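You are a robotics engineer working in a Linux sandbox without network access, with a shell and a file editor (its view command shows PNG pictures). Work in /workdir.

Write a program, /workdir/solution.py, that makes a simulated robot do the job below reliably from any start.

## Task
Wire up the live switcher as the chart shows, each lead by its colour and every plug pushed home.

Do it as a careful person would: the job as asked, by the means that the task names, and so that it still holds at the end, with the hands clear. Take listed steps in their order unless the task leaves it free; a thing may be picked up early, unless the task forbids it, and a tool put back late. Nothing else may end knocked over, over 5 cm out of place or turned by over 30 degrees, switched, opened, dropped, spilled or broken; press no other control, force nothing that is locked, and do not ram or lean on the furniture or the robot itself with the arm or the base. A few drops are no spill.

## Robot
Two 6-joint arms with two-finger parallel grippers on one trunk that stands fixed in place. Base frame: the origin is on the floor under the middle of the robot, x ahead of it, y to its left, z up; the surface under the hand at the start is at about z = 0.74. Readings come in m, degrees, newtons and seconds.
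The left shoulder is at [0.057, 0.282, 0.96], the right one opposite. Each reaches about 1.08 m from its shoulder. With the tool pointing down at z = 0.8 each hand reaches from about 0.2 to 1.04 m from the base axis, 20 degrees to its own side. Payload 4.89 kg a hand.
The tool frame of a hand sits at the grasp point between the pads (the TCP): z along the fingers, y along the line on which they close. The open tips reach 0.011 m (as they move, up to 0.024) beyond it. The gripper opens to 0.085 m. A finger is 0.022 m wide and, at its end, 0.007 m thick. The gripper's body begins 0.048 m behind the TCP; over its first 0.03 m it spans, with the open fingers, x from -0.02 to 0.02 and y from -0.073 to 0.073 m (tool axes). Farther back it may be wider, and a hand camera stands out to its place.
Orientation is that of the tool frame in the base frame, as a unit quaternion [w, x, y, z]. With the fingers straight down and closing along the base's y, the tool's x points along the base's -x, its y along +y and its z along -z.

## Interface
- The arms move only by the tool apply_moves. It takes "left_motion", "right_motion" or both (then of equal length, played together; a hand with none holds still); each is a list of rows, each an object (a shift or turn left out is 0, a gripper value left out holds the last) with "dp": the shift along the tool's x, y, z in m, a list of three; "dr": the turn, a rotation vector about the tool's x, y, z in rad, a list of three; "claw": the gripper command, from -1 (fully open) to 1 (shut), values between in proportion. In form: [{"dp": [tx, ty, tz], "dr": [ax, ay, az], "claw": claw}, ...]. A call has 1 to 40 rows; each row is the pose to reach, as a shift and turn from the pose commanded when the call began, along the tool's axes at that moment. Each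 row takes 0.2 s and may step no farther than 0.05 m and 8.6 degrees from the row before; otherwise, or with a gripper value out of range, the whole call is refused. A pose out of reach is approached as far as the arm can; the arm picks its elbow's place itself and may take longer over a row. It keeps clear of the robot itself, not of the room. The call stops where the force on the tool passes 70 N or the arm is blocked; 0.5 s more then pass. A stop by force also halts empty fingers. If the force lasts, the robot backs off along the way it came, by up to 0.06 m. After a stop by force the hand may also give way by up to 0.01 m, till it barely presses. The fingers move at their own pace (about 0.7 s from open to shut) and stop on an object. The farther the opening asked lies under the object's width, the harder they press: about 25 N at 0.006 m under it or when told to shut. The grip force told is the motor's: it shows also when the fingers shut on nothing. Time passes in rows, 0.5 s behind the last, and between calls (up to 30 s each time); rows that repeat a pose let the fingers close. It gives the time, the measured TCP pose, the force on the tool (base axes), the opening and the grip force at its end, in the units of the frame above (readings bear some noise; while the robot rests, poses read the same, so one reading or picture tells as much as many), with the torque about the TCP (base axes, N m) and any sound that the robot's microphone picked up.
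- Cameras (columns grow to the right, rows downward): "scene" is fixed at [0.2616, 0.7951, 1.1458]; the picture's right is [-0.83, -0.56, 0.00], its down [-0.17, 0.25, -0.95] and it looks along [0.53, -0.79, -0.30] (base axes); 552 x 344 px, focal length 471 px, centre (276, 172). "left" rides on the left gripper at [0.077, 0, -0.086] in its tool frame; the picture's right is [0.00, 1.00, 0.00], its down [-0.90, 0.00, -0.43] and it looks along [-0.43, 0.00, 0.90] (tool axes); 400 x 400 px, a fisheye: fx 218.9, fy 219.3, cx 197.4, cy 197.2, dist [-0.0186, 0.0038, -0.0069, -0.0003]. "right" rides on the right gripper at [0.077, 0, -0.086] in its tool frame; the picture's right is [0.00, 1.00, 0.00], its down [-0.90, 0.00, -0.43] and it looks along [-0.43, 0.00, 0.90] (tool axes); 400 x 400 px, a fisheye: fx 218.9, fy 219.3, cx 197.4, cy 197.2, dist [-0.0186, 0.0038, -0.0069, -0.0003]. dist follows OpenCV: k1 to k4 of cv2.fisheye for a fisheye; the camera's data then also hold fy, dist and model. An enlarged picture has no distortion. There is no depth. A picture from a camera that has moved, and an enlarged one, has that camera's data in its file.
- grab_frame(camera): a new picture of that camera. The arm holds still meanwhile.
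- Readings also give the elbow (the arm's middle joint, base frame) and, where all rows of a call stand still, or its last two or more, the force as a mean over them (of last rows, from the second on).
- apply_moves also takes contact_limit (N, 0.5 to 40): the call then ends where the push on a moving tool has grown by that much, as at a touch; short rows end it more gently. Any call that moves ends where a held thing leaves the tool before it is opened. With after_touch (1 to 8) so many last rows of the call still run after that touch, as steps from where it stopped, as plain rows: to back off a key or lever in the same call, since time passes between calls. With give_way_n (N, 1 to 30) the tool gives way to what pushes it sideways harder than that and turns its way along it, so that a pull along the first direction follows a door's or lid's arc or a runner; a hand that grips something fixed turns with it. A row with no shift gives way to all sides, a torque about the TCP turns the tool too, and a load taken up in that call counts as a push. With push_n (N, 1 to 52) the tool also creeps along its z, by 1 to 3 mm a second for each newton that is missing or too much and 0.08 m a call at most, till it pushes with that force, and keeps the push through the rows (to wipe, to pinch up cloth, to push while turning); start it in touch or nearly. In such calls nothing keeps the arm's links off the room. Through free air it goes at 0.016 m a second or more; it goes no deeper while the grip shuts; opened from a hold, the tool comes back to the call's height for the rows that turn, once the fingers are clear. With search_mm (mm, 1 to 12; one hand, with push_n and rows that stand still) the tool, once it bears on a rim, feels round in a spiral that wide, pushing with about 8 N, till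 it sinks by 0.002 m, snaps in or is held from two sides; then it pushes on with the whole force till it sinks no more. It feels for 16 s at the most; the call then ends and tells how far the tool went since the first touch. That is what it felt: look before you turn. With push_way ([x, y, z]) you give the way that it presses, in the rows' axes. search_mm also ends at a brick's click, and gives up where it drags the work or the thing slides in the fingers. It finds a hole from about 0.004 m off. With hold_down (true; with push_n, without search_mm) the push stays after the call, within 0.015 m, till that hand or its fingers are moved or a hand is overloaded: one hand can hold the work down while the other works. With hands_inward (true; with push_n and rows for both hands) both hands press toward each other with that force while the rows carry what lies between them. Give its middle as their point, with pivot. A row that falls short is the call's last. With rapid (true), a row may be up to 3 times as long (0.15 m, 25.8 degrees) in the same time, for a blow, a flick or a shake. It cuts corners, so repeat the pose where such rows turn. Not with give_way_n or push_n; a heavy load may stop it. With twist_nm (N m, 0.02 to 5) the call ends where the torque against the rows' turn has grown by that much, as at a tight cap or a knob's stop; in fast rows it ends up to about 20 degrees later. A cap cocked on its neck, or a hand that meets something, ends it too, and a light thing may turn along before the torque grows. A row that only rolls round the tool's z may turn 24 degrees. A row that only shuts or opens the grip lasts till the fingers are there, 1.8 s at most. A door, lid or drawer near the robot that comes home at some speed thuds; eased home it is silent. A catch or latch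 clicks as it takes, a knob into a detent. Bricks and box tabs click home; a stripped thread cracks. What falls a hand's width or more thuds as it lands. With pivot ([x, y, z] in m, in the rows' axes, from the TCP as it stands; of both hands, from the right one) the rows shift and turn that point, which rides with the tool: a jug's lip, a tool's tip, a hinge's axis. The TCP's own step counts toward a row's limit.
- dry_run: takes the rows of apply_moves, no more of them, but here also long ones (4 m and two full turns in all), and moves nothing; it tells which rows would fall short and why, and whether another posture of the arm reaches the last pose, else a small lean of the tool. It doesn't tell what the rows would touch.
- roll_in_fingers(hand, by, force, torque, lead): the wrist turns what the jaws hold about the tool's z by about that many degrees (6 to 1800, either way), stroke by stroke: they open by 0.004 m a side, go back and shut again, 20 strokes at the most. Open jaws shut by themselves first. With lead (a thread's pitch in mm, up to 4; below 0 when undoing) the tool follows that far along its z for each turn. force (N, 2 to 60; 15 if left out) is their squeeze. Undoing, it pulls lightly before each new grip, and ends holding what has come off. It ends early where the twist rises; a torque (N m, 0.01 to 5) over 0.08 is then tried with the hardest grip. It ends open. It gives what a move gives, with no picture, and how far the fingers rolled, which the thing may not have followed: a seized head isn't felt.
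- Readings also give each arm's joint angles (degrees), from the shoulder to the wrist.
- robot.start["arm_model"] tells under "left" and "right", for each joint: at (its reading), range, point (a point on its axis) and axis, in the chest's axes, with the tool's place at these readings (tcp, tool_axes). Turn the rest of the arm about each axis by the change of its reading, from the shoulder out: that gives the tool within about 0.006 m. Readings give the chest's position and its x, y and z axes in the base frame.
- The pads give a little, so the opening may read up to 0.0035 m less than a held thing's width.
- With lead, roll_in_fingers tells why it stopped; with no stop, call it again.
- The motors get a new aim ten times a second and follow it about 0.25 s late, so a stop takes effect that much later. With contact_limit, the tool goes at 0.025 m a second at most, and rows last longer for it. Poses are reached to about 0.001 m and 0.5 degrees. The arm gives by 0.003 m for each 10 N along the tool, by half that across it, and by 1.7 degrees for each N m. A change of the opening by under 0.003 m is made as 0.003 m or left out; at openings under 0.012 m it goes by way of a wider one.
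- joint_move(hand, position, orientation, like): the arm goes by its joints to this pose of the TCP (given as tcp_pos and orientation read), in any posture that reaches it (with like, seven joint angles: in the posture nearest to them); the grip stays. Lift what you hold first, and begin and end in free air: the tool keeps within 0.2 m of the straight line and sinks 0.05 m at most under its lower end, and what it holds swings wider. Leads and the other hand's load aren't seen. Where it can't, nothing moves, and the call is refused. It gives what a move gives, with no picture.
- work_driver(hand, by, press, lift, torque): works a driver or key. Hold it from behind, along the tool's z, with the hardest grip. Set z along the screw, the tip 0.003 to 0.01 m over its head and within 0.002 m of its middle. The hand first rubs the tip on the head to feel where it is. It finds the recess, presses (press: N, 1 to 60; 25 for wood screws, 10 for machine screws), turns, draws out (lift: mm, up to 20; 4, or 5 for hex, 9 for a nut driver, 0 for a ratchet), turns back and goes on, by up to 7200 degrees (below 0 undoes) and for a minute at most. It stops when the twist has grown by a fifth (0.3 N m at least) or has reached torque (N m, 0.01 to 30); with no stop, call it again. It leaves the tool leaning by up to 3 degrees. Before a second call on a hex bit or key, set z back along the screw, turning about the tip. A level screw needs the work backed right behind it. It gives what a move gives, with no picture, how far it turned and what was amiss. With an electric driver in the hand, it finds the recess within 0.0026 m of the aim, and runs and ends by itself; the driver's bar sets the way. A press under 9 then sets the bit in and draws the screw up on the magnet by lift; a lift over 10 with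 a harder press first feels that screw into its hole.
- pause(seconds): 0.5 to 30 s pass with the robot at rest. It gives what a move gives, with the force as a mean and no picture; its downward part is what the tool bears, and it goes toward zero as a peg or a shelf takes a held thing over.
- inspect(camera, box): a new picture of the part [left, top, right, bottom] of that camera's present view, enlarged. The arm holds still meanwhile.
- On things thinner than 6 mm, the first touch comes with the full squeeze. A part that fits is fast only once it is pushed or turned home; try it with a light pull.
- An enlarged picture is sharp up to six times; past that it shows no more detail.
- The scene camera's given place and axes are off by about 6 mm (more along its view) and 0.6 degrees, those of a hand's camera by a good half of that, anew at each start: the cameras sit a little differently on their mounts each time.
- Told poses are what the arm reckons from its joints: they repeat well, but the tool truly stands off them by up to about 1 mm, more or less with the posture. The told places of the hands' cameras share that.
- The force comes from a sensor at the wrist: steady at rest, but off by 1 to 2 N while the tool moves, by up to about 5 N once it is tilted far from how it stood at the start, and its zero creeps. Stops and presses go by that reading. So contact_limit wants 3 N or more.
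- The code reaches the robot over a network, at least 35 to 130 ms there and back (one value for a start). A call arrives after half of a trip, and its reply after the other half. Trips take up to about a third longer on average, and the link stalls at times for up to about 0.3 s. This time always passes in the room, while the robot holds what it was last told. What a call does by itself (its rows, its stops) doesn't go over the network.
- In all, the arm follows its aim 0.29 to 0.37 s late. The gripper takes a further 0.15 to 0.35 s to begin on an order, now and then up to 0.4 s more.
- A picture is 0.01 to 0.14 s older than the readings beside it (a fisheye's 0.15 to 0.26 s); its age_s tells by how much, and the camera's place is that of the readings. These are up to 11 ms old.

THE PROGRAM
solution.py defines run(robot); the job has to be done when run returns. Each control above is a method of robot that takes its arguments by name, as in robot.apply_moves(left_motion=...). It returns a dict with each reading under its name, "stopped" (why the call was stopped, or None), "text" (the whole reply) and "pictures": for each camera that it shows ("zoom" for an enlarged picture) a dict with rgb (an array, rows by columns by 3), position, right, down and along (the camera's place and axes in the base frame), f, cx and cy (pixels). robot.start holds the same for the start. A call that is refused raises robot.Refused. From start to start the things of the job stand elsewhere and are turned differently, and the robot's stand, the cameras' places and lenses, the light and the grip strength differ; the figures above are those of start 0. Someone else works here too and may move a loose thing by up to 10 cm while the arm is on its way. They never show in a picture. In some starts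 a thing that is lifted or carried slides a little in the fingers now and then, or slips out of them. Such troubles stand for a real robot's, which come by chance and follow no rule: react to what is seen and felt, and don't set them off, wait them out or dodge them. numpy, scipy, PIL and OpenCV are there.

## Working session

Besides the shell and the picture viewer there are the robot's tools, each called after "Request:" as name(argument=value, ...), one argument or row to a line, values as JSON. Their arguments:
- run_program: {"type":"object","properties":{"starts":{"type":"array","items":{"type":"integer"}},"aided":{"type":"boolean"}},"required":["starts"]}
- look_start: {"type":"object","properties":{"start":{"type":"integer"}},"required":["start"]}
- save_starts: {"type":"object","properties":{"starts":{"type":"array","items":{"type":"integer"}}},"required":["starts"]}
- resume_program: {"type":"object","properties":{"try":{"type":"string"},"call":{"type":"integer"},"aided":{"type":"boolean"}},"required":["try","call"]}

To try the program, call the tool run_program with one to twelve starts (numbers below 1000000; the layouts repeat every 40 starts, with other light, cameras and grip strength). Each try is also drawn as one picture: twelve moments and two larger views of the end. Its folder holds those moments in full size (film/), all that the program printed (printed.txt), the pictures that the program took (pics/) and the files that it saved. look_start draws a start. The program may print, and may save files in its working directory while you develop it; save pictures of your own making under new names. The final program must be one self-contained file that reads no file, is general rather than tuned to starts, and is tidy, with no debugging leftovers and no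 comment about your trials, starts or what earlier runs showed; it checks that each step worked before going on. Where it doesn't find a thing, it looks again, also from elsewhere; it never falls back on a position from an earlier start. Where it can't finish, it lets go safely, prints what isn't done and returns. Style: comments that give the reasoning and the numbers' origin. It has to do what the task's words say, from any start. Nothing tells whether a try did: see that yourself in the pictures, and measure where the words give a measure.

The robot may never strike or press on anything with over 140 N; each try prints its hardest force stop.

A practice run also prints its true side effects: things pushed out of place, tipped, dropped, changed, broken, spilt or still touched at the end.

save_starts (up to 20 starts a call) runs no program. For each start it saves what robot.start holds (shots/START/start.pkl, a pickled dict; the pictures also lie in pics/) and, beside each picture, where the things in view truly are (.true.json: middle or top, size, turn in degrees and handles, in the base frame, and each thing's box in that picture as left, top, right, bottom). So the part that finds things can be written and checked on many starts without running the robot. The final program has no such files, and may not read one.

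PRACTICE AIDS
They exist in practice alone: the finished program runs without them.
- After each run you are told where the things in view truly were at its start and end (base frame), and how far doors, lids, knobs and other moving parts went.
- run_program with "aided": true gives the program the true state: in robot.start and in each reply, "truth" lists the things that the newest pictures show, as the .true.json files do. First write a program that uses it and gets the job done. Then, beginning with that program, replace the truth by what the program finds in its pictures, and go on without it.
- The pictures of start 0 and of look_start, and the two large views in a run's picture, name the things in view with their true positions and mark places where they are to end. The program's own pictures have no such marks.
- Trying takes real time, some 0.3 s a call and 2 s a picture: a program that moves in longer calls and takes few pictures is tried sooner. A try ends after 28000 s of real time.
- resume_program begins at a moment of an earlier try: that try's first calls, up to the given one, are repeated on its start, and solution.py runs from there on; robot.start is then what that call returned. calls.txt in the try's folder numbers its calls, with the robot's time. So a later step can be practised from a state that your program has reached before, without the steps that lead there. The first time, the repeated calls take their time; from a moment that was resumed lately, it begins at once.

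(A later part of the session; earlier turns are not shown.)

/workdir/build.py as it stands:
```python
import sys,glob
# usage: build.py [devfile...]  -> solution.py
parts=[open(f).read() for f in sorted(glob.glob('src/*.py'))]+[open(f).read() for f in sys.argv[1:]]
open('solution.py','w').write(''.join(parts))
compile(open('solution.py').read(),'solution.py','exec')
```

Request:
run_program(
  starts=[14,54,94,134,174,559,599,639,66,50,59,72],
  aided=true,
)

```text
start 14: the program ran to its end; ended at 579 s after 330 calls; force stops 0; side effects: none; picture: runs/055_start14/film.png
truly, at the start (base frame, m): yellow lead middle [0.718, 0.156, 0.743]; yellow plug middle [0.849, 0.33, 0.746], turned -100.0 degrees; yellow plug middle [0.78, -0.054, 0.746], turned -100.0 degrees; green lead middle [0.743, 0.099, 0.743]; green plug middle [0.798, 0.217, 0.747], turned -79.0 degrees; green plug middle [0.837, 0.01, 0.747], turned -79.0 degrees; blue lead middle [0.696, -0.308, 0.743]; blue plug middle [0.779, -0.106, 0.746], turned -86.0 degrees; blue plug middle [0.808, -0.495, 0.746], turned -86.0 degrees; orange lead middle [0.75, -0.287, 0.743]; orange plug middle [0.808, -0.178, 0.745], turned -86.0 degrees; orange plug middle [0.823, -0.388, 0.745], turned -86.0 degrees; monitor middle [0.956, -0.431, 0.842], turned -91.0 degrees; recorder middle [0.967, -0.273, 0.775], turned -89.0 degrees
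truly, at the end (base frame, m): yellow lead middle [0.773, 0.086, 0.757]; yellow plug middle [0.884, 0.264, 0.78], turned -90.0 degrees; yellow plug middle [0.884, -0.091, 0.78], turned -90.0 degrees; green lead middle [0.782, 0.064, 0.769]; green plug middle [0.862, 0.122, 0.78], turned -86.0 degrees; green plug middle [0.895, 0.035, 0.78], turned -90.0 degrees; blue lead middle [0.753, -0.277, 0.758]; blue plug middle [0.884, -0.133, 0.78], turned -90.0 degrees; blue plug middle [0.873, -0.429, 0.78], turned -91.0 degrees; orange lead middle [0.798, -0.221, 0.768]; orange plug middle [0.884, -0.175, 0.78], turned -91.0 degrees; orange plug middle [0.884, -0.273, 0.78], turned -90.0 degrees; desk microphone middle [0.937, 0.127, 0.872], turned -86.0 degrees; monitor middle [0.959, -0.431, 0.842], turned -91.0 degrees; remote camera middle [0.97, 0.265, 0.817], turned -90.0 degrees; recorder middle [0.97, -0.273, 0.775], turned -90.0 degrees
done: every plug is home

start 54: the program ran to its end; ended at 636 s after 346 calls; force stops 0; side effects: none; picture: runs/055_start54/film.png
truly, at the start (base frame, m): yellow lead middle [0.718, 0.156, 0.743]; yellow plug middle [0.849, 0.33, 0.746], turned -100.0 degrees; yellow plug middle [0.78, -0.054, 0.746], turned -100.0 degrees; green lead middle [0.743, 0.099, 0.743]; green plug middle [0.798, 0.217, 0.747], turned -79.0 degrees; green plug middle [0.837, 0.01, 0.747], turned -79.0 degrees; blue lead middle [0.696, -0.308, 0.743]; blue plug middle [0.779, -0.106, 0.746], turned -86.0 degrees; blue plug middle [0.808, -0.495, 0.746], turned -86.0 degrees; orange lead middle [0.75, -0.287, 0.743]; orange plug middle [0.808, -0.178, 0.745], turned -86.0 degrees; orange plug middle [0.823, -0.388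, 0.745], turned -86.0 degrees; monitor middle [0.956, -0.431, 0.842], turned -91.0 degrees; recorder middle [0.967, -0.273, 0.775], turned -89.0 degrees; desk microphone middle [0.926, 0.127, 0.872], turned -86.0 degrees
truly, at the end (base frame, m): yellow lead middle [0.773, 0.087, 0.757]; yellow plug middle [0.884, 0.265, 0.78], turned -90.0 degrees; yellow plug middle [0.884, -0.091, 0.78], turned -90.0 degrees; green lead middle [0.779, 0.061, 0.767]; green plug middle [0.854, 0.121, 0.78], turned -86.0 degrees; green plug middle [0.895, 0.034, 0.78], turned -89.0 degrees; blue lead middle [0.751, -0.277, 0.757]; blue plug middle [0.884, -0.133, 0.78], turned -90.0 degrees; blue plug middle [0.87, -0.429, 0.78], turned -91.0 degrees; orange lead middle [0.798, -0.223, 0.767]; orange plug middle [0.884, -0.175, 0.78], turned -91.0 degrees; orange plug middle [0.884, -0.273, 0.78], turned -89.0 degrees; desk microphone middle [0.929, 0.127, 0.872], turned -86.0 degrees; monitor middle [0.956, -0.431, 0.842], turned -91.0 degrees; remote camera middle [0.97, 0.265, 0.817], turned -90.0 degrees; recorder middle [0.97, -0.273, 0.775], turned -90.0 degrees
done: every plug is home

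start 94: the program ran to its end; ended at 584 s after 321 calls; force stops 0; side effects: none; picture: runs/055_start94/film.png
truly, at the start (base frame, m): yellow lead middle [0.718, 0.156, 0.743]; yellow plug middle [0.849, 0.33, 0.746], turned -100.0 degrees; yellow plug middle [0.78, -0.054, 0.746], turned -100.0 degrees; green lead middle [0.743, 0.099, 0.743]; green plug middle [0.798, 0.217, 0.747], turned -79.0 degrees; green plug middle [0.837, 0.01, 0.747], turned -79.0 degrees; blue lead middle [0.696, -0.308, 0.743]; blue plug middle [0.779, -0.106, 0.746], turned -86.0 degrees; blue plug middle [0.808, -0.495, 0.746], turned -86.0 degrees; orange lead middle [0.75, -0.287, 0.743]; orange plug middle [0.808, -0.178, 0.745], turned -86.0 degrees; orange plug middle [0.823, -0.388, 0.745], turned -86.0 degrees; desk microphone middle [0.926, 0.127, 0.872], turned -86.0 degrees; remote camera middle [0.97, 0.265, 0.817], turned -90.0 degrees
truly, at the end (base frame, m): yellow lead middle [0.773, 0.086, 0.757]; yellow plug middle [0.885, 0.264, 0.78], turned -90.0 degrees; yellow plug middle [0.884, -0.091, 0.78], turned -90.0 degrees; green lead middle [0.781, 0.062, 0.77]; green plug middle [0.86, 0.121, 0.78], turned -85.0 degrees; green plug middle [0.895, 0.034, 0.78], turned -89.0 degrees; blue lead middle [0.752, -0.277, 0.757]; blue plug middle [0.884, -0.133, 0.78], turned -90.0 degrees; blue plug middle [0.87, -0.43, 0.78], turned -91.0 degrees; orange lead middle [0.798, -0.222, 0.768]; orange plug middle [0.884, -0.175, 0.78], turned -91.0 degrees; orange plug middle [0.884, -0.274, 0.78], turned -89.0 degrees; desk microphone middle [0.935, 0.128, 0.872], turned -85.0 degrees; monitor middle [0.956, -0.431, 0.842], turned -91.0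 degrees; remote camera middle [0.971, 0.265, 0.817], turned -90.0 degrees; recorder middle [0.97, -0.273, 0.775], turned -90.0 degrees
done: every plug is home

start 134: the program ran to its end; ended at 592 s after 325 calls; force stops 0; side effects: none; picture: runs/055_start134/film.png
truly, at the start (base frame, m): yellow lead middle [0.718, 0.156, 0.743]; yellow plug middle [0.849, 0.33, 0.746], turned -100.0 degrees; yellow plug middle [0.78, -0.054, 0.746], turned -100.0 degrees; green lead middle [0.743, 0.099, 0.743]; green plug middle [0.798, 0.217, 0.747], turned -79.0 degrees; green plug middle [0.837, 0.01, 0.747], turned -79.0 degrees; blue lead middle [0.696, -0.308, 0.743]; blue plug middle [0.779, -0.106, 0.746], turned -86.0 degrees; blue plug middle [0.808, -0.495, 0.746], turned -86.0 degrees; orange lead middle [0.75, -0.287, 0.743]; orange plug middle [0.808, -0.178, 0.745], turned -86.0 degrees; orange plug middle [0.823, -0.388, 0.745], turned -86.0 degrees
truly, at the end (base frame, m): yellow lead middle [0.773, 0.086, 0.757]; yellow plug middle [0.884, 0.264, 0.78], turned -90.0 degrees; yellow plug middle [0.884, -0.091, 0.78], turned -90.0 degrees; green lead middle [0.781, 0.062, 0.772]; green plug middle [0.859, 0.121, 0.78], turned -86.0 degrees; green plug middle [0.895, 0.035, 0.78], turned -89.0 degrees; blue lead middle [0.752, -0.276, 0.758]; blue plug middle [0.884, -0.133, 0.78], turned -90.0 degrees; blue plug middle [0.87, -0.428, 0.78], turned -91.0 degrees; orange lead middle [0.798, -0.222, 0.768]; orange plug middle [0.884, -0.175, 0.78], turned -91.0 degrees; orange plug middle [0.884, -0.274, 0.78], turned -89.0 degrees; desk microphone middle [0.935, 0.127, 0.872], turned -85.0 degrees; monitor middle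 [0.956, -0.431, 0.842], turned -91.0 degrees; remote camera middle [0.971, 0.265, 0.817], turned -90.0 degrees; recorder middle [0.97, -0.273, 0.775], turned -89.0 degrees
done: every plug is home

start 174: the program ran to its end; ended at 593 s after 340 calls; force stops 0; side effects: none; picture: runs/055_start174/film.png
truly, at the start (base frame, m): yellow lead middle [0.718, 0.156, 0.743]; yellow plug middle [0.849, 0.33, 0.746], turned -100.0 degrees; yellow plug middle [0.78, -0.054, 0.746], turned -100.0 degrees; green lead middle [0.743, 0.099, 0.743]; green plug middle [0.798, 0.217, 0.747], turned -79.0 degrees; green plug middle [0.837, 0.01, 0.747], turned -79.0 degrees; blue lead middle [0.696, -0.308, 0.743]; blue plug middle [0.779, -0.106, 0.746], turned -86.0 degrees; blue plug middle [0.808, -0.495, 0.746], turned -86.0 degrees; orange lead middle [0.75, -0.287, 0.743]; orange plug middle [0.808, -0.178, 0.745], turned -86.0 degrees; orange plug middle [0.823, -0.388, 0.745], turned -86.0 degrees
truly, at the end (base frame, m): yellow lead middle [0.773, 0.087, 0.757]; yellow plug middle [0.884, 0.264, 0.78], turned -90.0 degrees; yellow plug middle [0.884, -0.091, 0.78], turned -90.0 degrees; green lead middle [0.78, 0.062, 0.767]; green plug middle [0.855, 0.121, 0.78], turned -86.0 degrees; green plug middle [0.895, 0.034, 0.78], turned -89.0 degrees; blue lead middle [0.752, -0.276, 0.758]; blue plug middle [0.884, -0.133, 0.78], turned -90.0 degrees; blue plug middle [0.871, -0.429, 0.78], turned -91.0 degrees; orange lead middle [0.798, -0.223, 0.768]; orange plug middle [0.884, -0.175, 0.78], turned -91.0 degrees; orange plug middle [0.884, -0.274, 0.78], turned -89.0 degrees; desk microphone middle [0.931, 0.127, 0.872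], turned -86.0 degrees; monitor middle [0.957, -0.431, 0.842], turned -91.0 degrees; remote camera middle [0.97, 0.265, 0.817], turned -90.0 degrees; recorder middle [0.97, -0.273, 0.775], turned -90.0 degrees
done: every plug is home

start 559: the program ran to its end; ended at 613 s after 326 calls; force stops 0; side effects: none; picture: runs/055_start559/film.png
truly, at the start (base frame, m): yellow lead middle [0.671, 0.304, 0.743]; yellow plug middle [0.737, 0.506, 0.746], turned -85.0 degrees; yellow plug middle [0.792, 0.124, 0.746], turned -80.0 degrees; green lead middle [0.658, 0.299, 0.747]; green plug middle [0.748, 0.384, 0.747], turned -104.0 degrees; green plug middle [0.725, 0.2, 0.747], turned -87.0 degrees; blue lead middle [0.601, -0.118, 0.742]; blue plug middle [0.737, 0.052, 0.746], turned -102.0 degrees; blue plug middle [0.656, -0.33, 0.746], turned -102.0 degrees; orange lead middle [0.68, -0.182, 0.743]; orange plug middle [0.733, -0.07, 0.745], turned -83.0 degrees; orange plug middle [0.758, -0.279, 0.745], turned -83.0 degrees; recorder middle [0.867, -0.119, 0.775], turned -92.0 degrees
truly, at the end (base frame, m): yellow lead middle [0.724, 0.237, 0.757]; yellow plug middle [0.835, 0.414, 0.78], turned -90.0 degrees; yellow plug middle [0.834, 0.058, 0.78], turned -90.0 degrees; green lead middle [0.745, 0.221, 0.77]; green plug middle [0.841, 0.272, 0.78], turned -85.0 degrees; green plug middle [0.845, 0.184, 0.78], turned -90.0 degrees; blue lead middle [0.707, -0.125, 0.758]; blue plug middle [0.834, 0.016, 0.78], turned -90.0 degrees; blue plug middle [0.833, -0.27, 0.78], turned -90.0 degrees; orange lead middle [0.725, -0.054, 0.77]; orange plug middle [0.834, -0.025, 0.78], turned -91.0 degrees; orange plug middle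 [0.782, -0.116, 0.78], turned -91.0 degrees; recorder middle [0.868, -0.119, 0.775], turned -92.0 degrees; desk microphone middle [0.917, 0.279, 0.872], turned -84.0 degrees; remote camera middle [0.921, 0.415, 0.817], turned -90.0 degrees; monitor middle [0.919, -0.27, 0.842], turned -90.0 degrees
done: every plug is home

start 599: the program ran to its end; ended at 631 s after 342 calls; force stops 0; side effects: none; picture: runs/055_start599/film.png
truly, at the start (base frame, m): yellow lead middle [0.671, 0.304, 0.743]; yellow plug middle [0.737, 0.506, 0.746], turned -85.0 degrees; yellow plug middle [0.792, 0.124, 0.746], turned -80.0 degrees; green lead middle [0.658, 0.299, 0.747]; green plug middle [0.748, 0.384, 0.747], turned -104.0 degrees; green plug middle [0.725, 0.2, 0.747], turned -87.0 degrees; blue lead middle [0.601, -0.118, 0.742]; blue plug middle [0.737, 0.052, 0.746], turned -102.0 degrees; blue plug middle [0.656, -0.33, 0.746], turned -102.0 degrees; orange lead middle [0.68, -0.182, 0.743]; orange plug middle [0.733, -0.07, 0.745], turned -83.0 degrees; orange plug middle [0.758, -0.279, 0.745], turned -83.0 degrees; desk microphone middle [0.906, 0.279, 0.872], turned -84.0 degrees; remote camera middle [0.92, 0.415, 0.817], turned -90.0 degrees; recorder middle [0.867, -0.119, 0.775], turned -92.0 degrees
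truly, at the end (base frame, m): yellow lead middle [0.723, 0.236, 0.757]; yellow plug middle [0.835, 0.415, 0.78], turned -90.0 degrees; yellow plug middle [0.834, 0.058, 0.78], turned -90.0 degrees; green lead middle [0.746, 0.223, 0.767]; green plug middle [0.842, 0.273, 0.78], turned -85.0 degrees; green plug middle [0.845, 0.185, 0.78], turned -90.0 degrees; blue lead middle [0.707, -0.125, 0.758]; blue plug middle [0.834, 0.017, 0.78], turned -90.0 degrees; blue plug middle [0.834, -0.27, 0.78], turned -90.0 degrees; orange lead middle [0.727, -0.054, 0.768]; orange plug middle [0.834, -0.025, 0.78], turned -91.0 degrees; orange plug middle [0.785, -0.115, 0.78], turned -91.0 degrees; recorder middle [0.871, -0.119, 0.775], turned -93.0 degrees; desk microphone middle [0.917, 0.28, 0.872], turned -85.0 degrees; remote camera middle [0.921, 0.415, 0.817], turned -90.0 degrees; monitor middle [0.92, -0.27, 0.842], turned -90.0 degrees
done: every plug is home

start 639: the program ran to its end; ended at 629 s after 342 calls; force stops 0; side effects: none; picture: runs/055_start639/film.png
truly, at the start (base frame, m): yellow lead middle [0.671, 0.304, 0.743]; yellow plug middle [0.737, 0.506, 0.746], turned -85.0 degrees; yellow plug middle [0.792, 0.124, 0.746], turned -80.0 degrees; green lead middle [0.658, 0.299, 0.747]; green plug middle [0.748, 0.384, 0.747], turned -104.0 degrees; green plug middle [0.725, 0.2, 0.747], turned -87.0 degrees; blue lead middle [0.601, -0.118, 0.742]; blue plug middle [0.737, 0.052, 0.746], turned -102.0 degrees; blue plug middle [0.656, -0.33, 0.746], turned -102.0 degrees; orange lead middle [0.68, -0.182, 0.743]; orange plug middle [0.733, -0.07, 0.745], turned -83.0 degrees; orange plug middle [0.758, -0.279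, 0.745], turned -83.0 degrees; remote camera middle [0.92, 0.415, 0.817], turned -90.0 degrees; desk microphone middle [0.906, 0.279, 0.872], turned -84.0 degrees; recorder middle [0.867, -0.119, 0.775], turned -92.0 degrees; switcher middle [0.92, 0.08, 0.78], turned -90.0 degrees
truly, at the end (base frame, m): yellow lead middle [0.724, 0.237, 0.757]; yellow plug middle [0.835, 0.415, 0.78], turned -90.0 degrees; yellow plug middle [0.834, 0.059, 0.78], turned -90.0 degrees; green lead middle [0.744, 0.221, 0.768]; green plug middle [0.838, 0.272, 0.78], turned -85.0 degrees; green plug middle [0.845, 0.185, 0.78], turned -90.0 degrees; blue lead middle [0.707, -0.125, 0.758]; blue plug middle [0.834, 0.017, 0.78], turned -90.0 degrees; blue plug middle [0.834, -0.271, 0.78], turned -90.0 degrees; orange lead middle [0.726, -0.054, 0.768]; orange plug middle [0.834, -0.025, 0.78], turned -91.0 degrees; orange plug middle [0.782, -0.116, 0.78], turned -92.0 degrees; recorder middle [0.868, -0.119, 0.775], turned -92.0 degrees; desk microphone middle [0.914, 0.279, 0.872], turned -85.0 degrees; remote camera middle [0.921, 0.415, 0.817], turned -90.0 degrees; monitor middle [0.92, -0.27, 0.842], turned -90.0 degrees
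done: every plug is home

start 66: the program ran to its end; ended at 587 s after 317 calls; force stops 0; side effects: none; picture: runs/055_start66/film.png
truly, at the start (base frame, m): yellow lead middle [0.663, 0.228, 0.743]; yellow plug middle [0.72, 0.439, 0.746], turned -78.0 degrees; yellow plug middle [0.799, 0.057, 0.746], turned -78.0 degrees; green lead middle [0.69, 0.237, 0.743]; green plug middle [0.78, 0.331, 0.747], turned -98.0 degrees; green plug middle [0.752, 0.123, 0.747], turned -98.0 degrees; blue lead middle [0.651, -0.269, 0.743]; blue plug middle [0.742, -0.071, 0.746], turned -88.0 degrees; blue plug middle [0.754, -0.461, 0.746], turned -88.0 degrees; orange lead middle [0.725, -0.246, 0.743]; orange plug middle [0.786, -0.139, 0.745], turned -87.0 degrees; orange plug middle [0.796, -0.348, 0.745], turned -87.0 degrees; recorder middle [0.882, -0.221, 0.775], turned -87.0 degrees; monitor middle [0.919, -0.37, 0.842], turned -90.0 degrees; switcher middle [0.919, -0.02, 0.78], turned -90.0 degrees
truly, at the end (base frame, m): yellow lead middle [0.722, 0.134, 0.757]; yellow plug middle [0.834, 0.309, 0.78], turned -90.0 degrees; yellow plug middle [0.834, -0.042, 0.78], turned -90.0 degrees; green lead middle [0.748, 0.131, 0.767]; green plug middle [0.845, 0.18, 0.78], turned -90.0 degrees; green plug middle [0.845, 0.084, 0.78], turned -90.0 degrees; blue lead middle [0.707, -0.224, 0.758]; blue plug middle [0.834, -0.083, 0.78], turned -90.0 degrees; blue plug middle [0.834, -0.37, 0.78], turned -90.0 degrees; orange lead middle [0.731, -0.166, 0.769]; orange plug middle [0.834, -0.125, 0.78], turned -92.0 degrees; orange plug middle [0.796, -0.226, 0.78], turned -87.0 degrees; recorder middle [0.882, -0.221, 0.775],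 turned -87.0 degrees; desk microphone middle [0.921, 0.18, 0.872], turned -90.0 degrees; remote camera middle [0.92, 0.31, 0.817], turned -90.0 degrees; monitor middle [0.92, -0.37, 0.842], turned -90.0 degrees
done: every plug is home

start 50: the program ran to its end; ended at 658 s after 369 calls; force stops 0; side effects: none; picture: runs/055_start50/film.png
truly, at the start (base frame, m): yellow lead middle [0.684, 0.255, 0.744]; yellow plug middle [0.835, 0.426, 0.746], turned -100.0 degrees; yellow plug middle [0.764, 0.042, 0.746], turned -100.0 degrees; green lead middle [0.658, 0.192, 0.743]; green plug middle [0.716, 0.309, 0.747], turned -80.0 degrees; green plug middle [0.751, 0.102, 0.747], turned -80.0 degrees; blue lead middle [0.659, -0.275, 0.744]; blue plug middle [0.768, -0.083, 0.747], turned -92.0 degrees; blue plug middle [0.748, -0.472, 0.746], turned -92.0 degrees; orange lead middle [0.704, -0.113, 0.743]; orange plug middle [0.801, -0.036, 0.745], turned -109.0 degrees; orange plug middle [0.732, -0.234, 0.745], turned -109.0 degrees; recorder middle [0.885, -0.218, 0.775], turned -91.0 degrees; monitor middle [0.919, -0.37, 0.842], turned -90.0 degrees; desk microphone middle [0.911, 0.181, 0.872], turned -94.0 degrees; remote camera middle [0.92, 0.315, 0.817], turned -90.0 degrees
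truly, at the end (base frame, m): yellow lead middle [0.71, 0.135, 0.756]; yellow plug middle [0.834, 0.314, 0.78], turned -90.0 degrees; yellow plug middle [0.834, -0.042, 0.78], turned -90.0 degrees; green lead middle [0.746, 0.135, 0.771]; green plug middle [0.844, 0.181, 0.78], turned -93.0 degrees; green plug middle [0.845, 0.084, 0.78], turned -89.0 degrees; blue lead middle [0.707, -0.225, 0.757]; blue plug middle [0.834, -0.083, 0.78], turned -90.0 degrees; blue plug middle [0.834, -0.371, 0.78], turned -90.0 degrees; orange lead middle [0.735, -0.158, 0.769]; orange plug middle [0.834, -0.125, 0.78], turned -91.0 degrees; orange plug middle [0.805, -0.215, 0.78], turned -91.0 degrees; recorder middle [0.891, -0.218, 0.775], turned -91.0 degrees; desk microphone middle [0.919, 0.178, 0.872], turned -92.0 degrees; remote camera middle [0.921, 0.315, 0.817], turned -90.0 degrees; monitor middle [0.92, -0.37, 0.842], turned -90.0 degrees
done: every plug is home

start 59: the program ran to its end; ended at 666 s after 357 calls; force stops 0; side effects: none; picture: runs/055_start59/film.png
truly, at the start (base frame, m): yellow lead middle [0.588, 0.135, 0.724]; yellow plug middle [0.686, 0.326, 0.748], turned -87.0 degrees; yellow plug middle [0.684, -0.06, 0.748], turned -95.0 degrees; green lead middle [0.716, 0.142, 0.743]; green plug middle [0.788, 0.25, 0.747], turned -88.0 degrees; green plug middle [0.797, 0.04, 0.747], turned -88.0 degrees; blue lead middle [0.69, -0.352, 0.744]; blue plug middle [0.783, -0.156, 0.746], turned -91.0 degrees; blue plug middle [0.784, -0.546, 0.746], turned -90.0 degrees; orange lead middle [0.69, -0.31, 0.744]; orange plug middle [0.742, -0.205, 0.746], turned -89.0 degrees; orange plug middle [0.771, -0.404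, 0.745], turned -83.0 degrees; desk microphone middle [0.885, 0.133, 0.872], turned -84.0 degrees
truly, at the end (base frame, m): yellow lead middle [0.723, 0.087, 0.757]; yellow plug middle [0.834, 0.264, 0.78], turned -90.0 degrees; yellow plug middle [0.834, -0.091, 0.78], turned -90.0 degrees; green lead middle [0.746, 0.074, 0.769]; green plug middle [0.841, 0.128, 0.78], turned -85.0 degrees; green plug middle [0.845, 0.035, 0.78], turned -90.0 degrees; blue lead middle [0.713, -0.294, 0.756]; blue plug middle [0.834, -0.133, 0.78], turned -90.0 degrees; blue plug middle [0.833, -0.421, 0.78], turned -90.0 degrees; orange lead middle [0.744, -0.216, 0.763]; orange plug middle [0.834, -0.175, 0.78], turned -91.0 degrees; orange plug middle [0.824, -0.267, 0.78], turned -91.0 degrees; desk microphone middle [0.917, 0.135, 0.872], turned -84.0 degrees; recorder middle [0.91, -0.268, 0.775], turned -91.0 degrees; remote camera middle [0.92, 0.265, 0.817], turned -90.0 degrees; monitor middle [0.92, -0.42, 0.842], turned -90.0 degrees
once more, as the yellow plug doesn't sit squarely between the fingers
done: every plug is home

start 72: the program ran to its end; ended at 651 s after 345 calls; force stops 0; side effects: none; picture: runs/055_start72/film.png
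truly, at the start (base frame, m): yellow lead middle [0.62, 0.063, 0.707]; yellow plug middle [0.682, 0.269, 0.751], turned -68.0 degrees; yellow plug middle [0.731, -0.119, 0.75], turned -94.0 degrees; green lead middle [0.727, 0.219, 0.743]; green plug middle [0.828, 0.3, 0.747], turned -105.0 degrees; green plug middle [0.774, 0.098, 0.747], turned -105.0 degrees; blue lead middle [0.677, -0.194, 0.743]; blue plug middle [0.797, -0.015, 0.746], turned -99.0 degrees; blue plug middle [0.747, -0.402, 0.746], turned -98.0 degrees; orange lead middle [0.767, -0.245, 0.743]; orange plug middle [0.833, -0.14, 0.745], turned -90.0 degrees; orange plug middle [0.833, -0.35, 0.745], turned -90.0 degrees; monitor middle [0.96, -0.379, 0.842], turned -96.0 degrees; recorder middle [0.963, -0.223, 0.775], turned -91.0 degrees
truly, at the end (base frame, m): yellow lead middle [0.774, 0.136, 0.758]; yellow plug middle [0.885, 0.315, 0.78], turned -90.0 degrees; yellow plug middle [0.884, -0.041, 0.78], turned -90.0 degrees; green lead middle [0.797, 0.131, 0.772]; green plug middle [0.895, 0.18, 0.78], turned -90.0 degrees; green plug middle [0.895, 0.084, 0.78], turned -90.0 degrees; blue lead middle [0.751, -0.217, 0.757]; blue plug middle [0.884, -0.083, 0.78], turned -91.0 degrees; blue plug middle [0.875, -0.37, 0.78], turned -96.0 degrees; orange lead middle [0.796, -0.169, 0.767]; orange plug middle [0.884, -0.125, 0.78], turned -91.0 degrees; orange plug middle [0.879, -0.222, 0.78], turned -90.0 degrees; desk microphone middle [0.971, 0.179, 0.872], turned -90.0 degrees; recorder middle [0.965, -0.223, 0.775], turned -91.0 degrees; monitor middle [0.96, -0.379, 0.842], turned -96.0 degrees; remote camera middle [0.971, 0.315, 0.817], turned -90.0 degrees
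done: every plug is home
```

```bash
cd /workdir; python3 build.py; wc -l solution.py; awk 'length>120' solution.py | head; python3 -m pyflakes solution.py 2>&1 | head; grep -niE "truth|debug|pickle|open\(|imwrite|trial|layout|start [0-9]|runs?/|todo" solution.py; sed -n 1,455p solution.py
```

```text
1352 solution.py
python3.13: No module named pyflakes
"""Wires up the live switcher as its chart shows.

The hands' cameras find the sockets and read their labels and the chart. Then, one plug at a time,
the desk is surveyed, a plug is taken from above, plug and hole are sighted in one picture, the face
is felt for, and the plug is pushed until its latch snaps. In the end every plug is looked at again.

The cameras give no depth, so things are placed by their known sizes and heights. Lengths are in
metres, angles in degrees unless they are spreads of a fit, and all poses are in the base frame
unless it says otherwise.
"""
import itertools
import re
from collections import Counter
from contextlib import suppress
from dataclasses import dataclass

import cv2
import numpy as np
from scipy import ndimage
from scipy.spatial.transform import Rotation

UP = np.array([0.0, 0.0, 1.0])


# ---------------------------------------------------------------- geometry

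def turn(axis, degrees):
    return Rotation.from_euler(axis, degrees, degrees=True).as_matrix()


def tool_axes(yaw, lean):
    """Fingers down and closing across `yaw`, their tips swung ahead by `lean`."""
    return turn("z", yaw) @ turn("y", -lean) @ np.diag([-1.0, 1.0, -1.0])


class Pose:
    """A frame: origin p, axes in the columns of R."""

    def __init__(self, p, R=np.eye(3)):
        self.p, self.R = np.array(p, float), np.array(R, float)

    def __call__(self, points):
        return np.asarray(points) @ self.R.T + self.p

    def __mul__(self, other):
        return Pose(self(other.p), self.R @ other.R)

    def inverse(self):
        return Pose(-self.R.T @ self.p, self.R.T)

    def shifted(self, by):
        return Pose(self.p + by, self.R)

    def nudged(self, six):
        """Shifted and turned along its own axes."""
        return self * Pose(six[:3], Rotation.from_rotvec(six[3:6]).as_matrix())

    @property
    def yaw(self):
        return np.degrees(np.arctan2(self.R[1, 0], self.R[0, 0]))


def gap_between(a, b):
    """Distance (m) and angle (degrees) from one pose to another."""
    return np.linalg.norm(a.p - b.p), np.degrees(Rotation.from_matrix(a.R.T @ b.R).magnitude())


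def grid(*ranges):
    """All combinations of the given coordinates; the last axis holds the point."""
    return np.stack(np.meshgrid(*ranges, indexing="ij"), -1).squeeze()


class View:
    """A picture with its camera. `shift` corrects the told place of the camera."""

    def __init__(self, picture, shift=0.0, desk_colour=None):
        self.rgb, self.desk_colour = picture["rgb"].astype(np.float32), desk_colour
        self.place = np.array(picture["position"]) + shift
        self.axes = np.array([picture[k] for k in ("right", "down", "along")])
        self.focal = np.array([picture["f"], picture.get("fy", picture["f"])])
        self.centre = np.array([picture["cx"], picture["cy"]]) - 0.5    # pixel middles are whole
        self.dist = picture["dist"] if picture.get("model") == "fisheye" else None

    @property
    def pose(self):
        return Pose(self.place, Rotation.from_matrix(self.axes.T).as_matrix())

    def project(self, points):
        seen = (np.asarray(points) - self.place) @ self.axes.T
        if self.dist is None:
            return self.centre + self.focal * seen[..., :2] / np.maximum(seen[..., 2:], 1e-3)
        radius = np.linalg.norm(seen[..., :2], axis=-1, keepdims=True) + 1e-9
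        angle = np.arctan2(radius, seen[..., 2:])
        bent = angle * (1 + sum(k * angle ** (2 * i + 2) for i, k in enumerate(self.dist)))
        return self.centre + self.focal * seen[..., :2] * bent / radius

    def scale(self, point):
        """Pixels per metre at a point."""
        return self.focal[0] / ((point - self.place) @ self.axes[2])

    def shows(self, pixels):
        return np.all((pixels >= 0) & (pixels <= np.array(self.rgb.shape[1::-1]) - 1), axis=-1)

    def look_up(self, image, points):
        return sample(image, self.project(points))


def sample(image, pixels):
    """Bilinear values at pixel positions; the border's value outside the image."""
    where = [pixels[..., 1], pixels[..., 0]]
    if image.ndim == 2:
        return ndimage.map_coordinates(image, where, order=1, mode="nearest")
    return np.stack([sample(image[..., c], pixels) for c in range(image.shape[2])], -1)


def blur(image, sigma):
    return cv2.GaussianBlur(image, (0, 0), sigma)


# ---------------------------------------------------------------- fitting outlines

def edge_offsets(image, pixels, normals, reach):
    """Where along each normal the image falls most steeply, and by how much it falls."""
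    steps = np.arange(-reach - 3, reach + 3.01, 0.5)
    tangents = normals[:, ::-1] * [1, -1]
    line = pixels[:, None] + steps[:, None] * normals[:, None]
    profile = np.mean([sample(image, line + k * tangents[:, None]) for k in (-1.5, 0, 1.5)], 0)
    slope = -ndimage.gaussian_filter1d(profile, 2.0, axis=1, order=1, mode="nearest")
    # Of two like edges the one nearer to the expected place wins.
    best = 6 + np.argmax((slope * (1 - 0.4 * (steps / (reach + 3)) ** 2))[:, 6:-6], axis=1)
    rows = np.arange(len(pixels))
    before, at, after = (slope[rows, best + k] for k in (-1, 0, 1))
    between = np.clip(0.5 * (after - before) / np.maximum(2 * at - before - after, 1e-9), -1, 1)
    fall = profile[rows, best - 6] - profile[rows, best + 6]
    return steps[best] + 0.5 * between, np.where((at >= before) & (at >= after), fall, 0)


def fit_pose(view, image, outline, guess, spread, reaches, least_fall):
    """Moves a model until its outline lies on the edges in `image`.

    `outline(view, pose)` gives points of the model and the picture directions in which the image
    should fall there. `spread` is how far the guess may be off, in the model's own axes (3 x m,
    3 x rad); `reaches` (m) are the shrinking distances within which edges are sought. Gives the
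    pose and the share of the outline that lies on an edge.
    """
    scale, x, share = view.scale(guess.p), np.zeros(6), 0.0
    for reach in reaches:
        points, normals = outline(view, guess.nudged(x))
        pixels = view.project(guess.nudged(x)(points))
        offsets, fall = edge_offsets(image, pixels, normals, max(reach * scale, 2.0))
        good = (fall > least_fall) & view.shows(pixels)
        if good.sum() < 8:
            return guess.nudged(x), 0.0
        edges = pixels + offsets[:, None] * normals

        def misses(six):
            return np.sum((view.project(guess.nudged(six)(points)) - edges) * normals, 1)[good]

        tolerance = max(reach * scale / 4, 0.6)
        slopes = np.stack([(misses(x + d) - misses(x)) / 1e-5 for d in 1e-5 * np.eye(6)], 1)
        for _ in range(5):
            miss = misses(x)
            # Neighbouring points err alike, so each counts as if it were three tolerances unsure.
            weight = 1 / (1 + (miss / tolerance) ** 2) ** 2 / (3 * tolerance) ** 2
            prior = 1 / np.square(spread)
            x = x - np.linalg.solve(slopes.T * weight @ slopes + np.diag(prior),
                                    slopes.T @ (weight * miss) + prior * x)
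        share = np.sum(np.abs(misses(x)) < max(1.2, 0.0004 * scale)) / len(points)
    return guess.nudged(x), share


def along_segments(view, pose, starts, ends, spacing):
    """Points on line segments of a model, with their directions turned a quarter in the picture."""
    points, normals = [], []
    for a, b, along in zip(starts, ends, view.project(pose(ends)) - view.project(pose(starts))):
        count = max(1, round(np.linalg.norm(b - a) / spacing))
        points.append(a + (np.arange(count)[:, None] + 0.5) / count * (b - a))
        normals.append(np.tile([along[1], -along[0]] / (np.linalg.norm(along) + 1e-9), (count, 1)))
    return np.vstack(points), np.vstack(normals)


# ---------------------------------------------------------------- the kit

@dataclass(frozen=True)
class Kind:
    """Sizes (m) of one kind of plug and of its hole, as measured in enlarged pictures."""
    width: float
    height: float
    length: float       # of the coloured body; a plug's frame sits in its middle, x to the tip
    tip: float          # the metal part, which goes in whole
    hole: tuple
    round: bool = False

    @property
    def nose(self):
        return self.length / 2 + self.tip


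HDMI = Kind(0.020, 0.012, 0.032, 0.009, (0.0152, 0.0057))
USB = Kind(0.017, 0.010, 0.032, 0.009, (0.0132, 0.0057))
JACK = Kind(0.014, 0.014, 0.033, 0.029, (0.00755, 0.00755), round=True)
BOOT = 0.010                    # the cone between a plug's body and its cord
CORD = 0.005                    # thick
DESK = 0.74                     # as told
SOCKET_HEIGHT = 0.040           # above the desk
SOCKET_PITCH = 0.042            # on the switcher

# The words that the kit can carry. Which socket goes to which, and by what colour, is read anew.
PORTS = {"MIC": JACK, "PHONES": JACK, "CAM 1": HDMI, "CAM 2": HDMI, "OUT": HDMI, "USB": USB}
LABELS = [*PORTS, "IN"]
# A small device has one socket, in the middle of its face: (kind, label, width of the face).
DEVICES = {"CAMERA OUT": (HDMI, "OUT", 0.13), "MICROPHONE OUT": (JACK, "OUT", 0.085),
           "MONITOR IN": (HDMI, "IN", 0.13), "RECORDER USB": (USB, "USB", 0.10)}

# A lead's hue is its direction in the plane of (log red/green, log blue/green) once the desk's
# own colour is divided out: (direction, half width in degrees, least strength that counts).
HUES = {"yellow": (-76, 17, 0.30), "orange": (-44, 17, 0.38),
        "green": (-133, 32, 0.20), "blue": (125, 40, 0.17)}


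def tint(rgb, desk_colour, colour):
    """How strongly each pixel has a lead's colour; 1 is the least that counts."""
    direction, half_width, least = HUES[colour]
    level = np.log(blur(rgb, 0.7) / desk_colour + 0.15)       # the offset quiets dark, noisy pixels
    red, blue = level[..., 0] - level[..., 1], level[..., 2] - level[..., 1]
    off = np.abs((np.degrees(np.arctan2(blue, red)) - direction + 180) % 360 - 180)
    return np.hypot(red, blue) / least * np.clip((half_width + 5 - off) / 10, 0, 1)


def lead_tint(view, *colours):
    """1 where a pixel surely shows a lead of one of these colours, 0 where it doesn't."""
    strongest = np.max([tint(view.rgb, view.desk_colour, colour) for colour in colours], 0)
    return np.clip(2 * strongest - 1.5, 0, 1)


def ring(x, half_y, half_z, count=24):
    angle = np.linspace(0, 2 * np.pi, count, endpoint=False)
    return np.stack([np.full(count, x), half_y * np.cos(angle), half_z * np.sin(angle)], 1)


def body_points(kind):
    """Points whose hull is a plug's body. Its edges are rounded by about 1.6 mm."""
    rounding = 0.0016
    ball = rounding * np.vstack([ring(np.sin(a), np.cos(a), np.cos(a), 12) for a in np.radians(range(-90, 91, 30))])
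    half = np.array([kind.length, kind.width, kind.height]) / 2 - rounding
    if kind.round:
        core = np.vstack([ring(side * half[0], half[1], half[2]) for side in (-1, 1)])
    else:
        core = grid([-1, 1], [-1, 1], [-1, 1]).reshape(-1, 3) * half
    return (core[:, None] + ball).reshape(-1, 3)


def boot_points(kind, margin=0.0):
    back = -kind.length / 2
    return np.vstack([ring(back, 0.004 + margin, 0.004 + margin),
                      ring(back - BOOT - 5 * margin, 0.003 + margin, 0.003 + margin)])


def hull(view, pose, points):
    """The points on a convex part's outline, in the order that makes normals point outward."""
    pixels = view.project(pose(points)).astype(np.float32)
    return points[cv2.convexHull(pixels, returnPoints=False).ravel()]


def inside(pixels, polygon):
    polygon = polygon.astype(np.float32)
    return np.array([cv2.pointPolygonTest(polygon, (float(u), float(v)), False) > 0
                     for u, v in pixels])


def plug_outline(kind):
    """The outline of body and boot, without the stretches where one runs into the other."""
    body, boot, cord = body_points(kind), boot_points(kind), boot_points(kind, 0.0012)

    def outline(view, pose):
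        def rim(part, cover):
            corners = hull(view, pose, part)
            points, normals = along_segments(view, pose, corners, np.roll(corners, -1, 0), 0.001)
            free = ~inside(view.project(pose(points)), view.project(pose(hull(view, pose, cover))))
            return points[free], normals[free]

        points, normals = rim(body, cord)
        more, more_normals = rim(boot, body * 1.1)
        flank = np.abs(more[:, 0] + kind.length / 2 + BOOT / 2) < 0.45 * BOOT
        return np.vstack([points, more[flank]]), np.vstack([normals, more_normals[flank]])

    return outline


# ---------------------------------------------------------------- where a hand's camera sits

def pad_outline(gap):
    """The far edge and the tip edge of both pads' inner faces, in the open tool's frame."""
    starts, ends = [], []
    for side in (-1, 1):
        y = side * gap / 2
        for a, b in (([-0.011, y, -0.018], [-0.011, y, 0.006]), ([-0.006, y, 0.011], [0.006, y, 0.011])):
            starts.append(b if side < 0 else a)
            ends.append(a if side < 0 else b)
    return lambda view, pose: along_segments(view, pose, np.array(starts), np.array(ends), 0.0007)


def camera_offset(view, tool, gap):
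    """The camera's true place less its told one (tool axes), from the dark pads over the desk."""
    darkness = -np.log(blur(view.rgb.mean(2), 0.8) + 40)
    outline = pad_outline(gap)
    points, normals = outline(view, tool)
    steps = np.arange(-0.013, 0.0131, 0.001)        # well over three times the mounts' stated scatter
    shifts = grid(steps, steps, steps).reshape(-1, 3)
    pixels = view.project(tool(points + shifts[:, None]))
    fall = sample(darkness, pixels - 2.5 * normals) - sample(darkness, pixels + 2.5 * normals)
    guess = tool * Pose(shifts[np.argmax(np.clip(fall, -0.2, 0.4).sum(1))])
    found, share = fit_pose(view, -view.rgb.mean(2), outline, guess, [0.003] * 3 + [1e-6] * 3,
                            (0.001, 0.0006, 0.0004), 12)
    return -tool.inverse()(found.p), share


# ---------------------------------------------------------------- finding plugs and cords

CELL = 0.0015           # of the maps of the desk; about one pixel of a hand's camera at 0.3 m


def desk_map(view, height):
    """The places that a hand's camera overlooks, and which of them are in its picture."""
    places = grid(view.place[0] + np.arange(-0.15, 0.36, CELL),
                  view.place[1] + np.arange(-0.36, 0.36, CELL), [DESK + height])
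    return places, view.shows(view.project(places))


def strip_mean(field, yaw, length, aside, width):
    """A map's mean over a strip that runs along `yaw`, `aside` of each cell."""
    along, across, _ = np.moveaxis(CELL * grid(np.arange(-18, 19), np.arange(-18, 19), [0]) @ turn("z", yaw), -1, 0)
    mask = np.float32((np.abs(along) < length / 2) & (np.abs(across - aside) < width / 2))
    return cv2.filter2D(np.float32(field), -1, mask / mask.sum())


def plug_spots(view, colour, kind):
    """Where a lead swells to a plug's size, with bare desk on both sides; the clearest first."""
    places, shown = desk_map(view, kind.height / 2)
    lead = np.where(shown, np.clip(view.look_up(tint(view.rgb, view.desk_colour, colour), places) - 0.6, 0, 1), 1)
    score = 0.0
    for yaw in range(0, 180, 15):
        flanks = [strip_mean(lead, yaw, 0.9 * kind.length, side * 0.3 * kind.width, 0.004) for side in (-1, 1)]
        beside = [strip_mean(lead, yaw, 0.9 * kind.length, side * (kind.width / 2 + 0.008), 0.005) for side in (-1, 1)]
        score = np.maximum(score, np.minimum(*flanks) - np.maximum(*beside))
    score = blur(score, 1.0)
    peaks = (score == ndimage.maximum_filter(score, 25)) & (score > 0.5) & shown     # a cord scores 0.4
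    return places[peaks][np.argsort(-score[peaks])]


def other_leads(view, colour):
    return lead_tint(view, *set(HUES) - {colour})


def covered_length(view, colour, kind, plug):
    """How much of a plug's length, body and metal tip, is hidden by other leads."""
    along = np.arange(-kind.length / 2, kind.nose - 0.004, 0.001)
    points = grid(along, [-0.3 * kind.width, 0, 0.3 * kind.width], [0.3 * kind.height])
    points[along > kind.length / 2 - 0.004, :, 1:] = 0      # of the thin tip, only the middle line
    return 0.001 * view.look_up(other_leads(view, colour), plug(points)).max(1).sum()


def cord_spots(view, colour, clear):
    """Stretches of a cord with no other lead in a strip `clear` wide, as poses with x along the cord."""
    places, shown = desk_map(view, CORD / 2)
    cord = np.where(shown, view.look_up(lead_tint(view, colour), places), 0)
    others = np.where(shown, view.look_up(other_leads(view, colour), places), 1)
    yaws = np.arange(-90, 90, 10)
    # Its own colour close beside means a plug's body; farther out, a loop.
    beside = ((-0.012, 0.011), (-0.007, 0.004), (0.007, 0.004), (0.012, 0.011))
    scores = np.array([strip_mean(cord, yaw, 0.026, 0, 0.004) - 8 * strip_mean(others, yaw, 0.03, 0, clear)
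                       - 2 * np.max([strip_mean(cord, yaw, 0.026, *strip) for strip in beside], 0) for yaw in yaws])
    score = blur(scores.max(0), 0.8)
    peaks = (score == ndimage.maximum_filter(score, 5)) & (score > 0.5)
    return [Pose(place, turn("z", yaw)) for place, yaw in zip(places[peaks], yaws[scores.argmax(0)[peaks]])]


def outline_contrast(view, coloured, outline, pose, shifts):
    """For each shift of a plug, how much more coloured the picture is inside its outline than outside."""
    points, normals = (part[::2] for part in outline(view, pose))
    pixels, band = view.project(pose(points) + shifts[:, None]), 0.0014 * view.scale(pose.p) * normals
    return np.mean(sample(coloured, pixels - band) - sample(coloured, pixels + band), 1)


def fit_plug(view, colour, kind, outline, guess, spread):
    """Refines a plug's pose. Edges are sought in a measure of colour that is linear in the light,
    so that blur doesn't move them, and capped, so that shading on the plug makes none."""
    direction, level = np.radians(HUES[colour][0]), view.rgb / view.desk_colour
    chroma = level @ [np.cos(direction), -np.cos(direction) - np.sin(direction), np.sin(direction)]
    full = np.percentile(view.look_up(chroma, guess(0.6 * body_points(kind))), 70)
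    if full < 0.03:
        return guess, 0.0
    return fit_pose(view, np.minimum(chroma / full, 0.7), outline, guess, spread,
                    (0.003, 0.002, 0.001, 0.0006, 0.0004), 0.08)


def find_plug(view, colour, kind, near, yaws=range(0, 360, 8)):
    """The pose of a plug within 0.012 m of a place, and the share of its outline that is seen."""
    coloured, outline, matches = blur(lead_tint(view, colour), 1.0), plug_outline(kind), []
    steps = np.arange(-0.012, 0.0121, 0.0015)
    shifts = grid(steps, steps, [0.0]).reshape(-1, 3)

    def corded(pose):           # which end is which: the colour goes on behind the body, not before it
        reach = kind.length / 2 + np.array([0.008, 0.012, 0.016])
        ends = view.look_up(coloured, pose(grid(np.r_[-reach, reach], [-0.002, 0, 0.002], [0.0]))).max(1)
        return ends[:3].mean() - ends[3:].mean()

    for yaw in yaws:
        pose = Pose(near, turn("z", yaw))
        score = outline_contrast(view, coloured, outline, pose, shifts)
        pose = pose.shifted(shifts[score.argmax()])
        if score.max() > 0.3 and corded(pose) > -0.2:
            matches.append((score.max(), pose))
    guesses = [pose for _, pose in sorted(matches, key=lambda match: -match[0])[:3]]
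    free = np.array([1, 1, 1, 1e-5 if kind.round else 1, 1, 1])     # a round plug's roll doesn't show
    fits = [fit_plug(view, colour, kind, outline, pose, free * [0.004, 0.004, 0.002, 0.1, 0.06, 0.15])
            for pose in guesses]
    best = max(fits, key=lambda fit: fit[1], default=(Pose(near), 0.0))
    if fits and best[1] < 0.75:     # it may hang on a cord, higher and aslant
        sight = (view.place - near) / (view.place - near)[2]
        for higher, roll, pitch in itertools.product((0.005, 0.012), (0,) if kind.round else (-0.5, 0, 0.5), (0, 0.3)):
            guess = guesses[0].shifted(higher * sight).nudged([0, 0, 0, roll, pitch, 0])
            pose, share = fit_plug(view, colour, kind, outline, guess, free * [0.005, 0.005, 0.005, 0.3, 0.2, 0.2])
            fits.append((pose, share - 0.1))
    return max(fits, key=lambda fit: fit[1], default=best)


def held_plug(view, colour, kind, tool, grasped):
    """A plug's pose in the tool's frame. Between the pads it can only slide and tip."""
    def ends(view, pose):       # the flanks lie in the pads' shadow
        points, normals = whole(view, pose)
        lit = np.abs(points[:, 0]) > kind.length / 2 - 0.004
        return points[lit], normals[lit]

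    def merit(fit):             # the distance from the camera shows least, so a slip has to be plain
        distance, angle = gap_between(start, fit[0])
        return fit[1] - 15 * distance - 0.01 * angle

    coloured, whole, start = blur(lead_tint(view, colour), 1.0), plug_outline(kind), tool * grasped
    spread = [0.003, 0.0007, 0.003, 1e-6 if kind.round else 0.01, 0.06, 0.015]
    fits = [fit_plug(view, colour, kind, ends, start, spread)]
    if fits[0][1] < 0.85:
        sight = (start.p - view.place) / np.linalg.norm(start.p - view.place)
        shifts = np.arange(-0.014, 0.0141, 0.0007)[:, None] * np.cross(sight, tool.R[:, 1])
        for tipped in np.radians(np.arange(-30, 31, 5)):
            for farther in (-0.004, 0, 0.004):
                guess = start.nudged([0, 0, 0, 0, tipped, 0]).shifted(farther * sight)
                guess = guess.shifted(shifts[outline_contrast(view, coloured, ends, guess, shifts).argmax()])
                fits.append(fit_plug(view, colour, kind, ends, guess, spread))
    pose, share = max(fits, key=merit)
    return tool.inverse() * pose, share


# ---------------------------------------------------------------- finding sockets
# A socket's frame sits in the mouth of its hole, x pointing in.
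```

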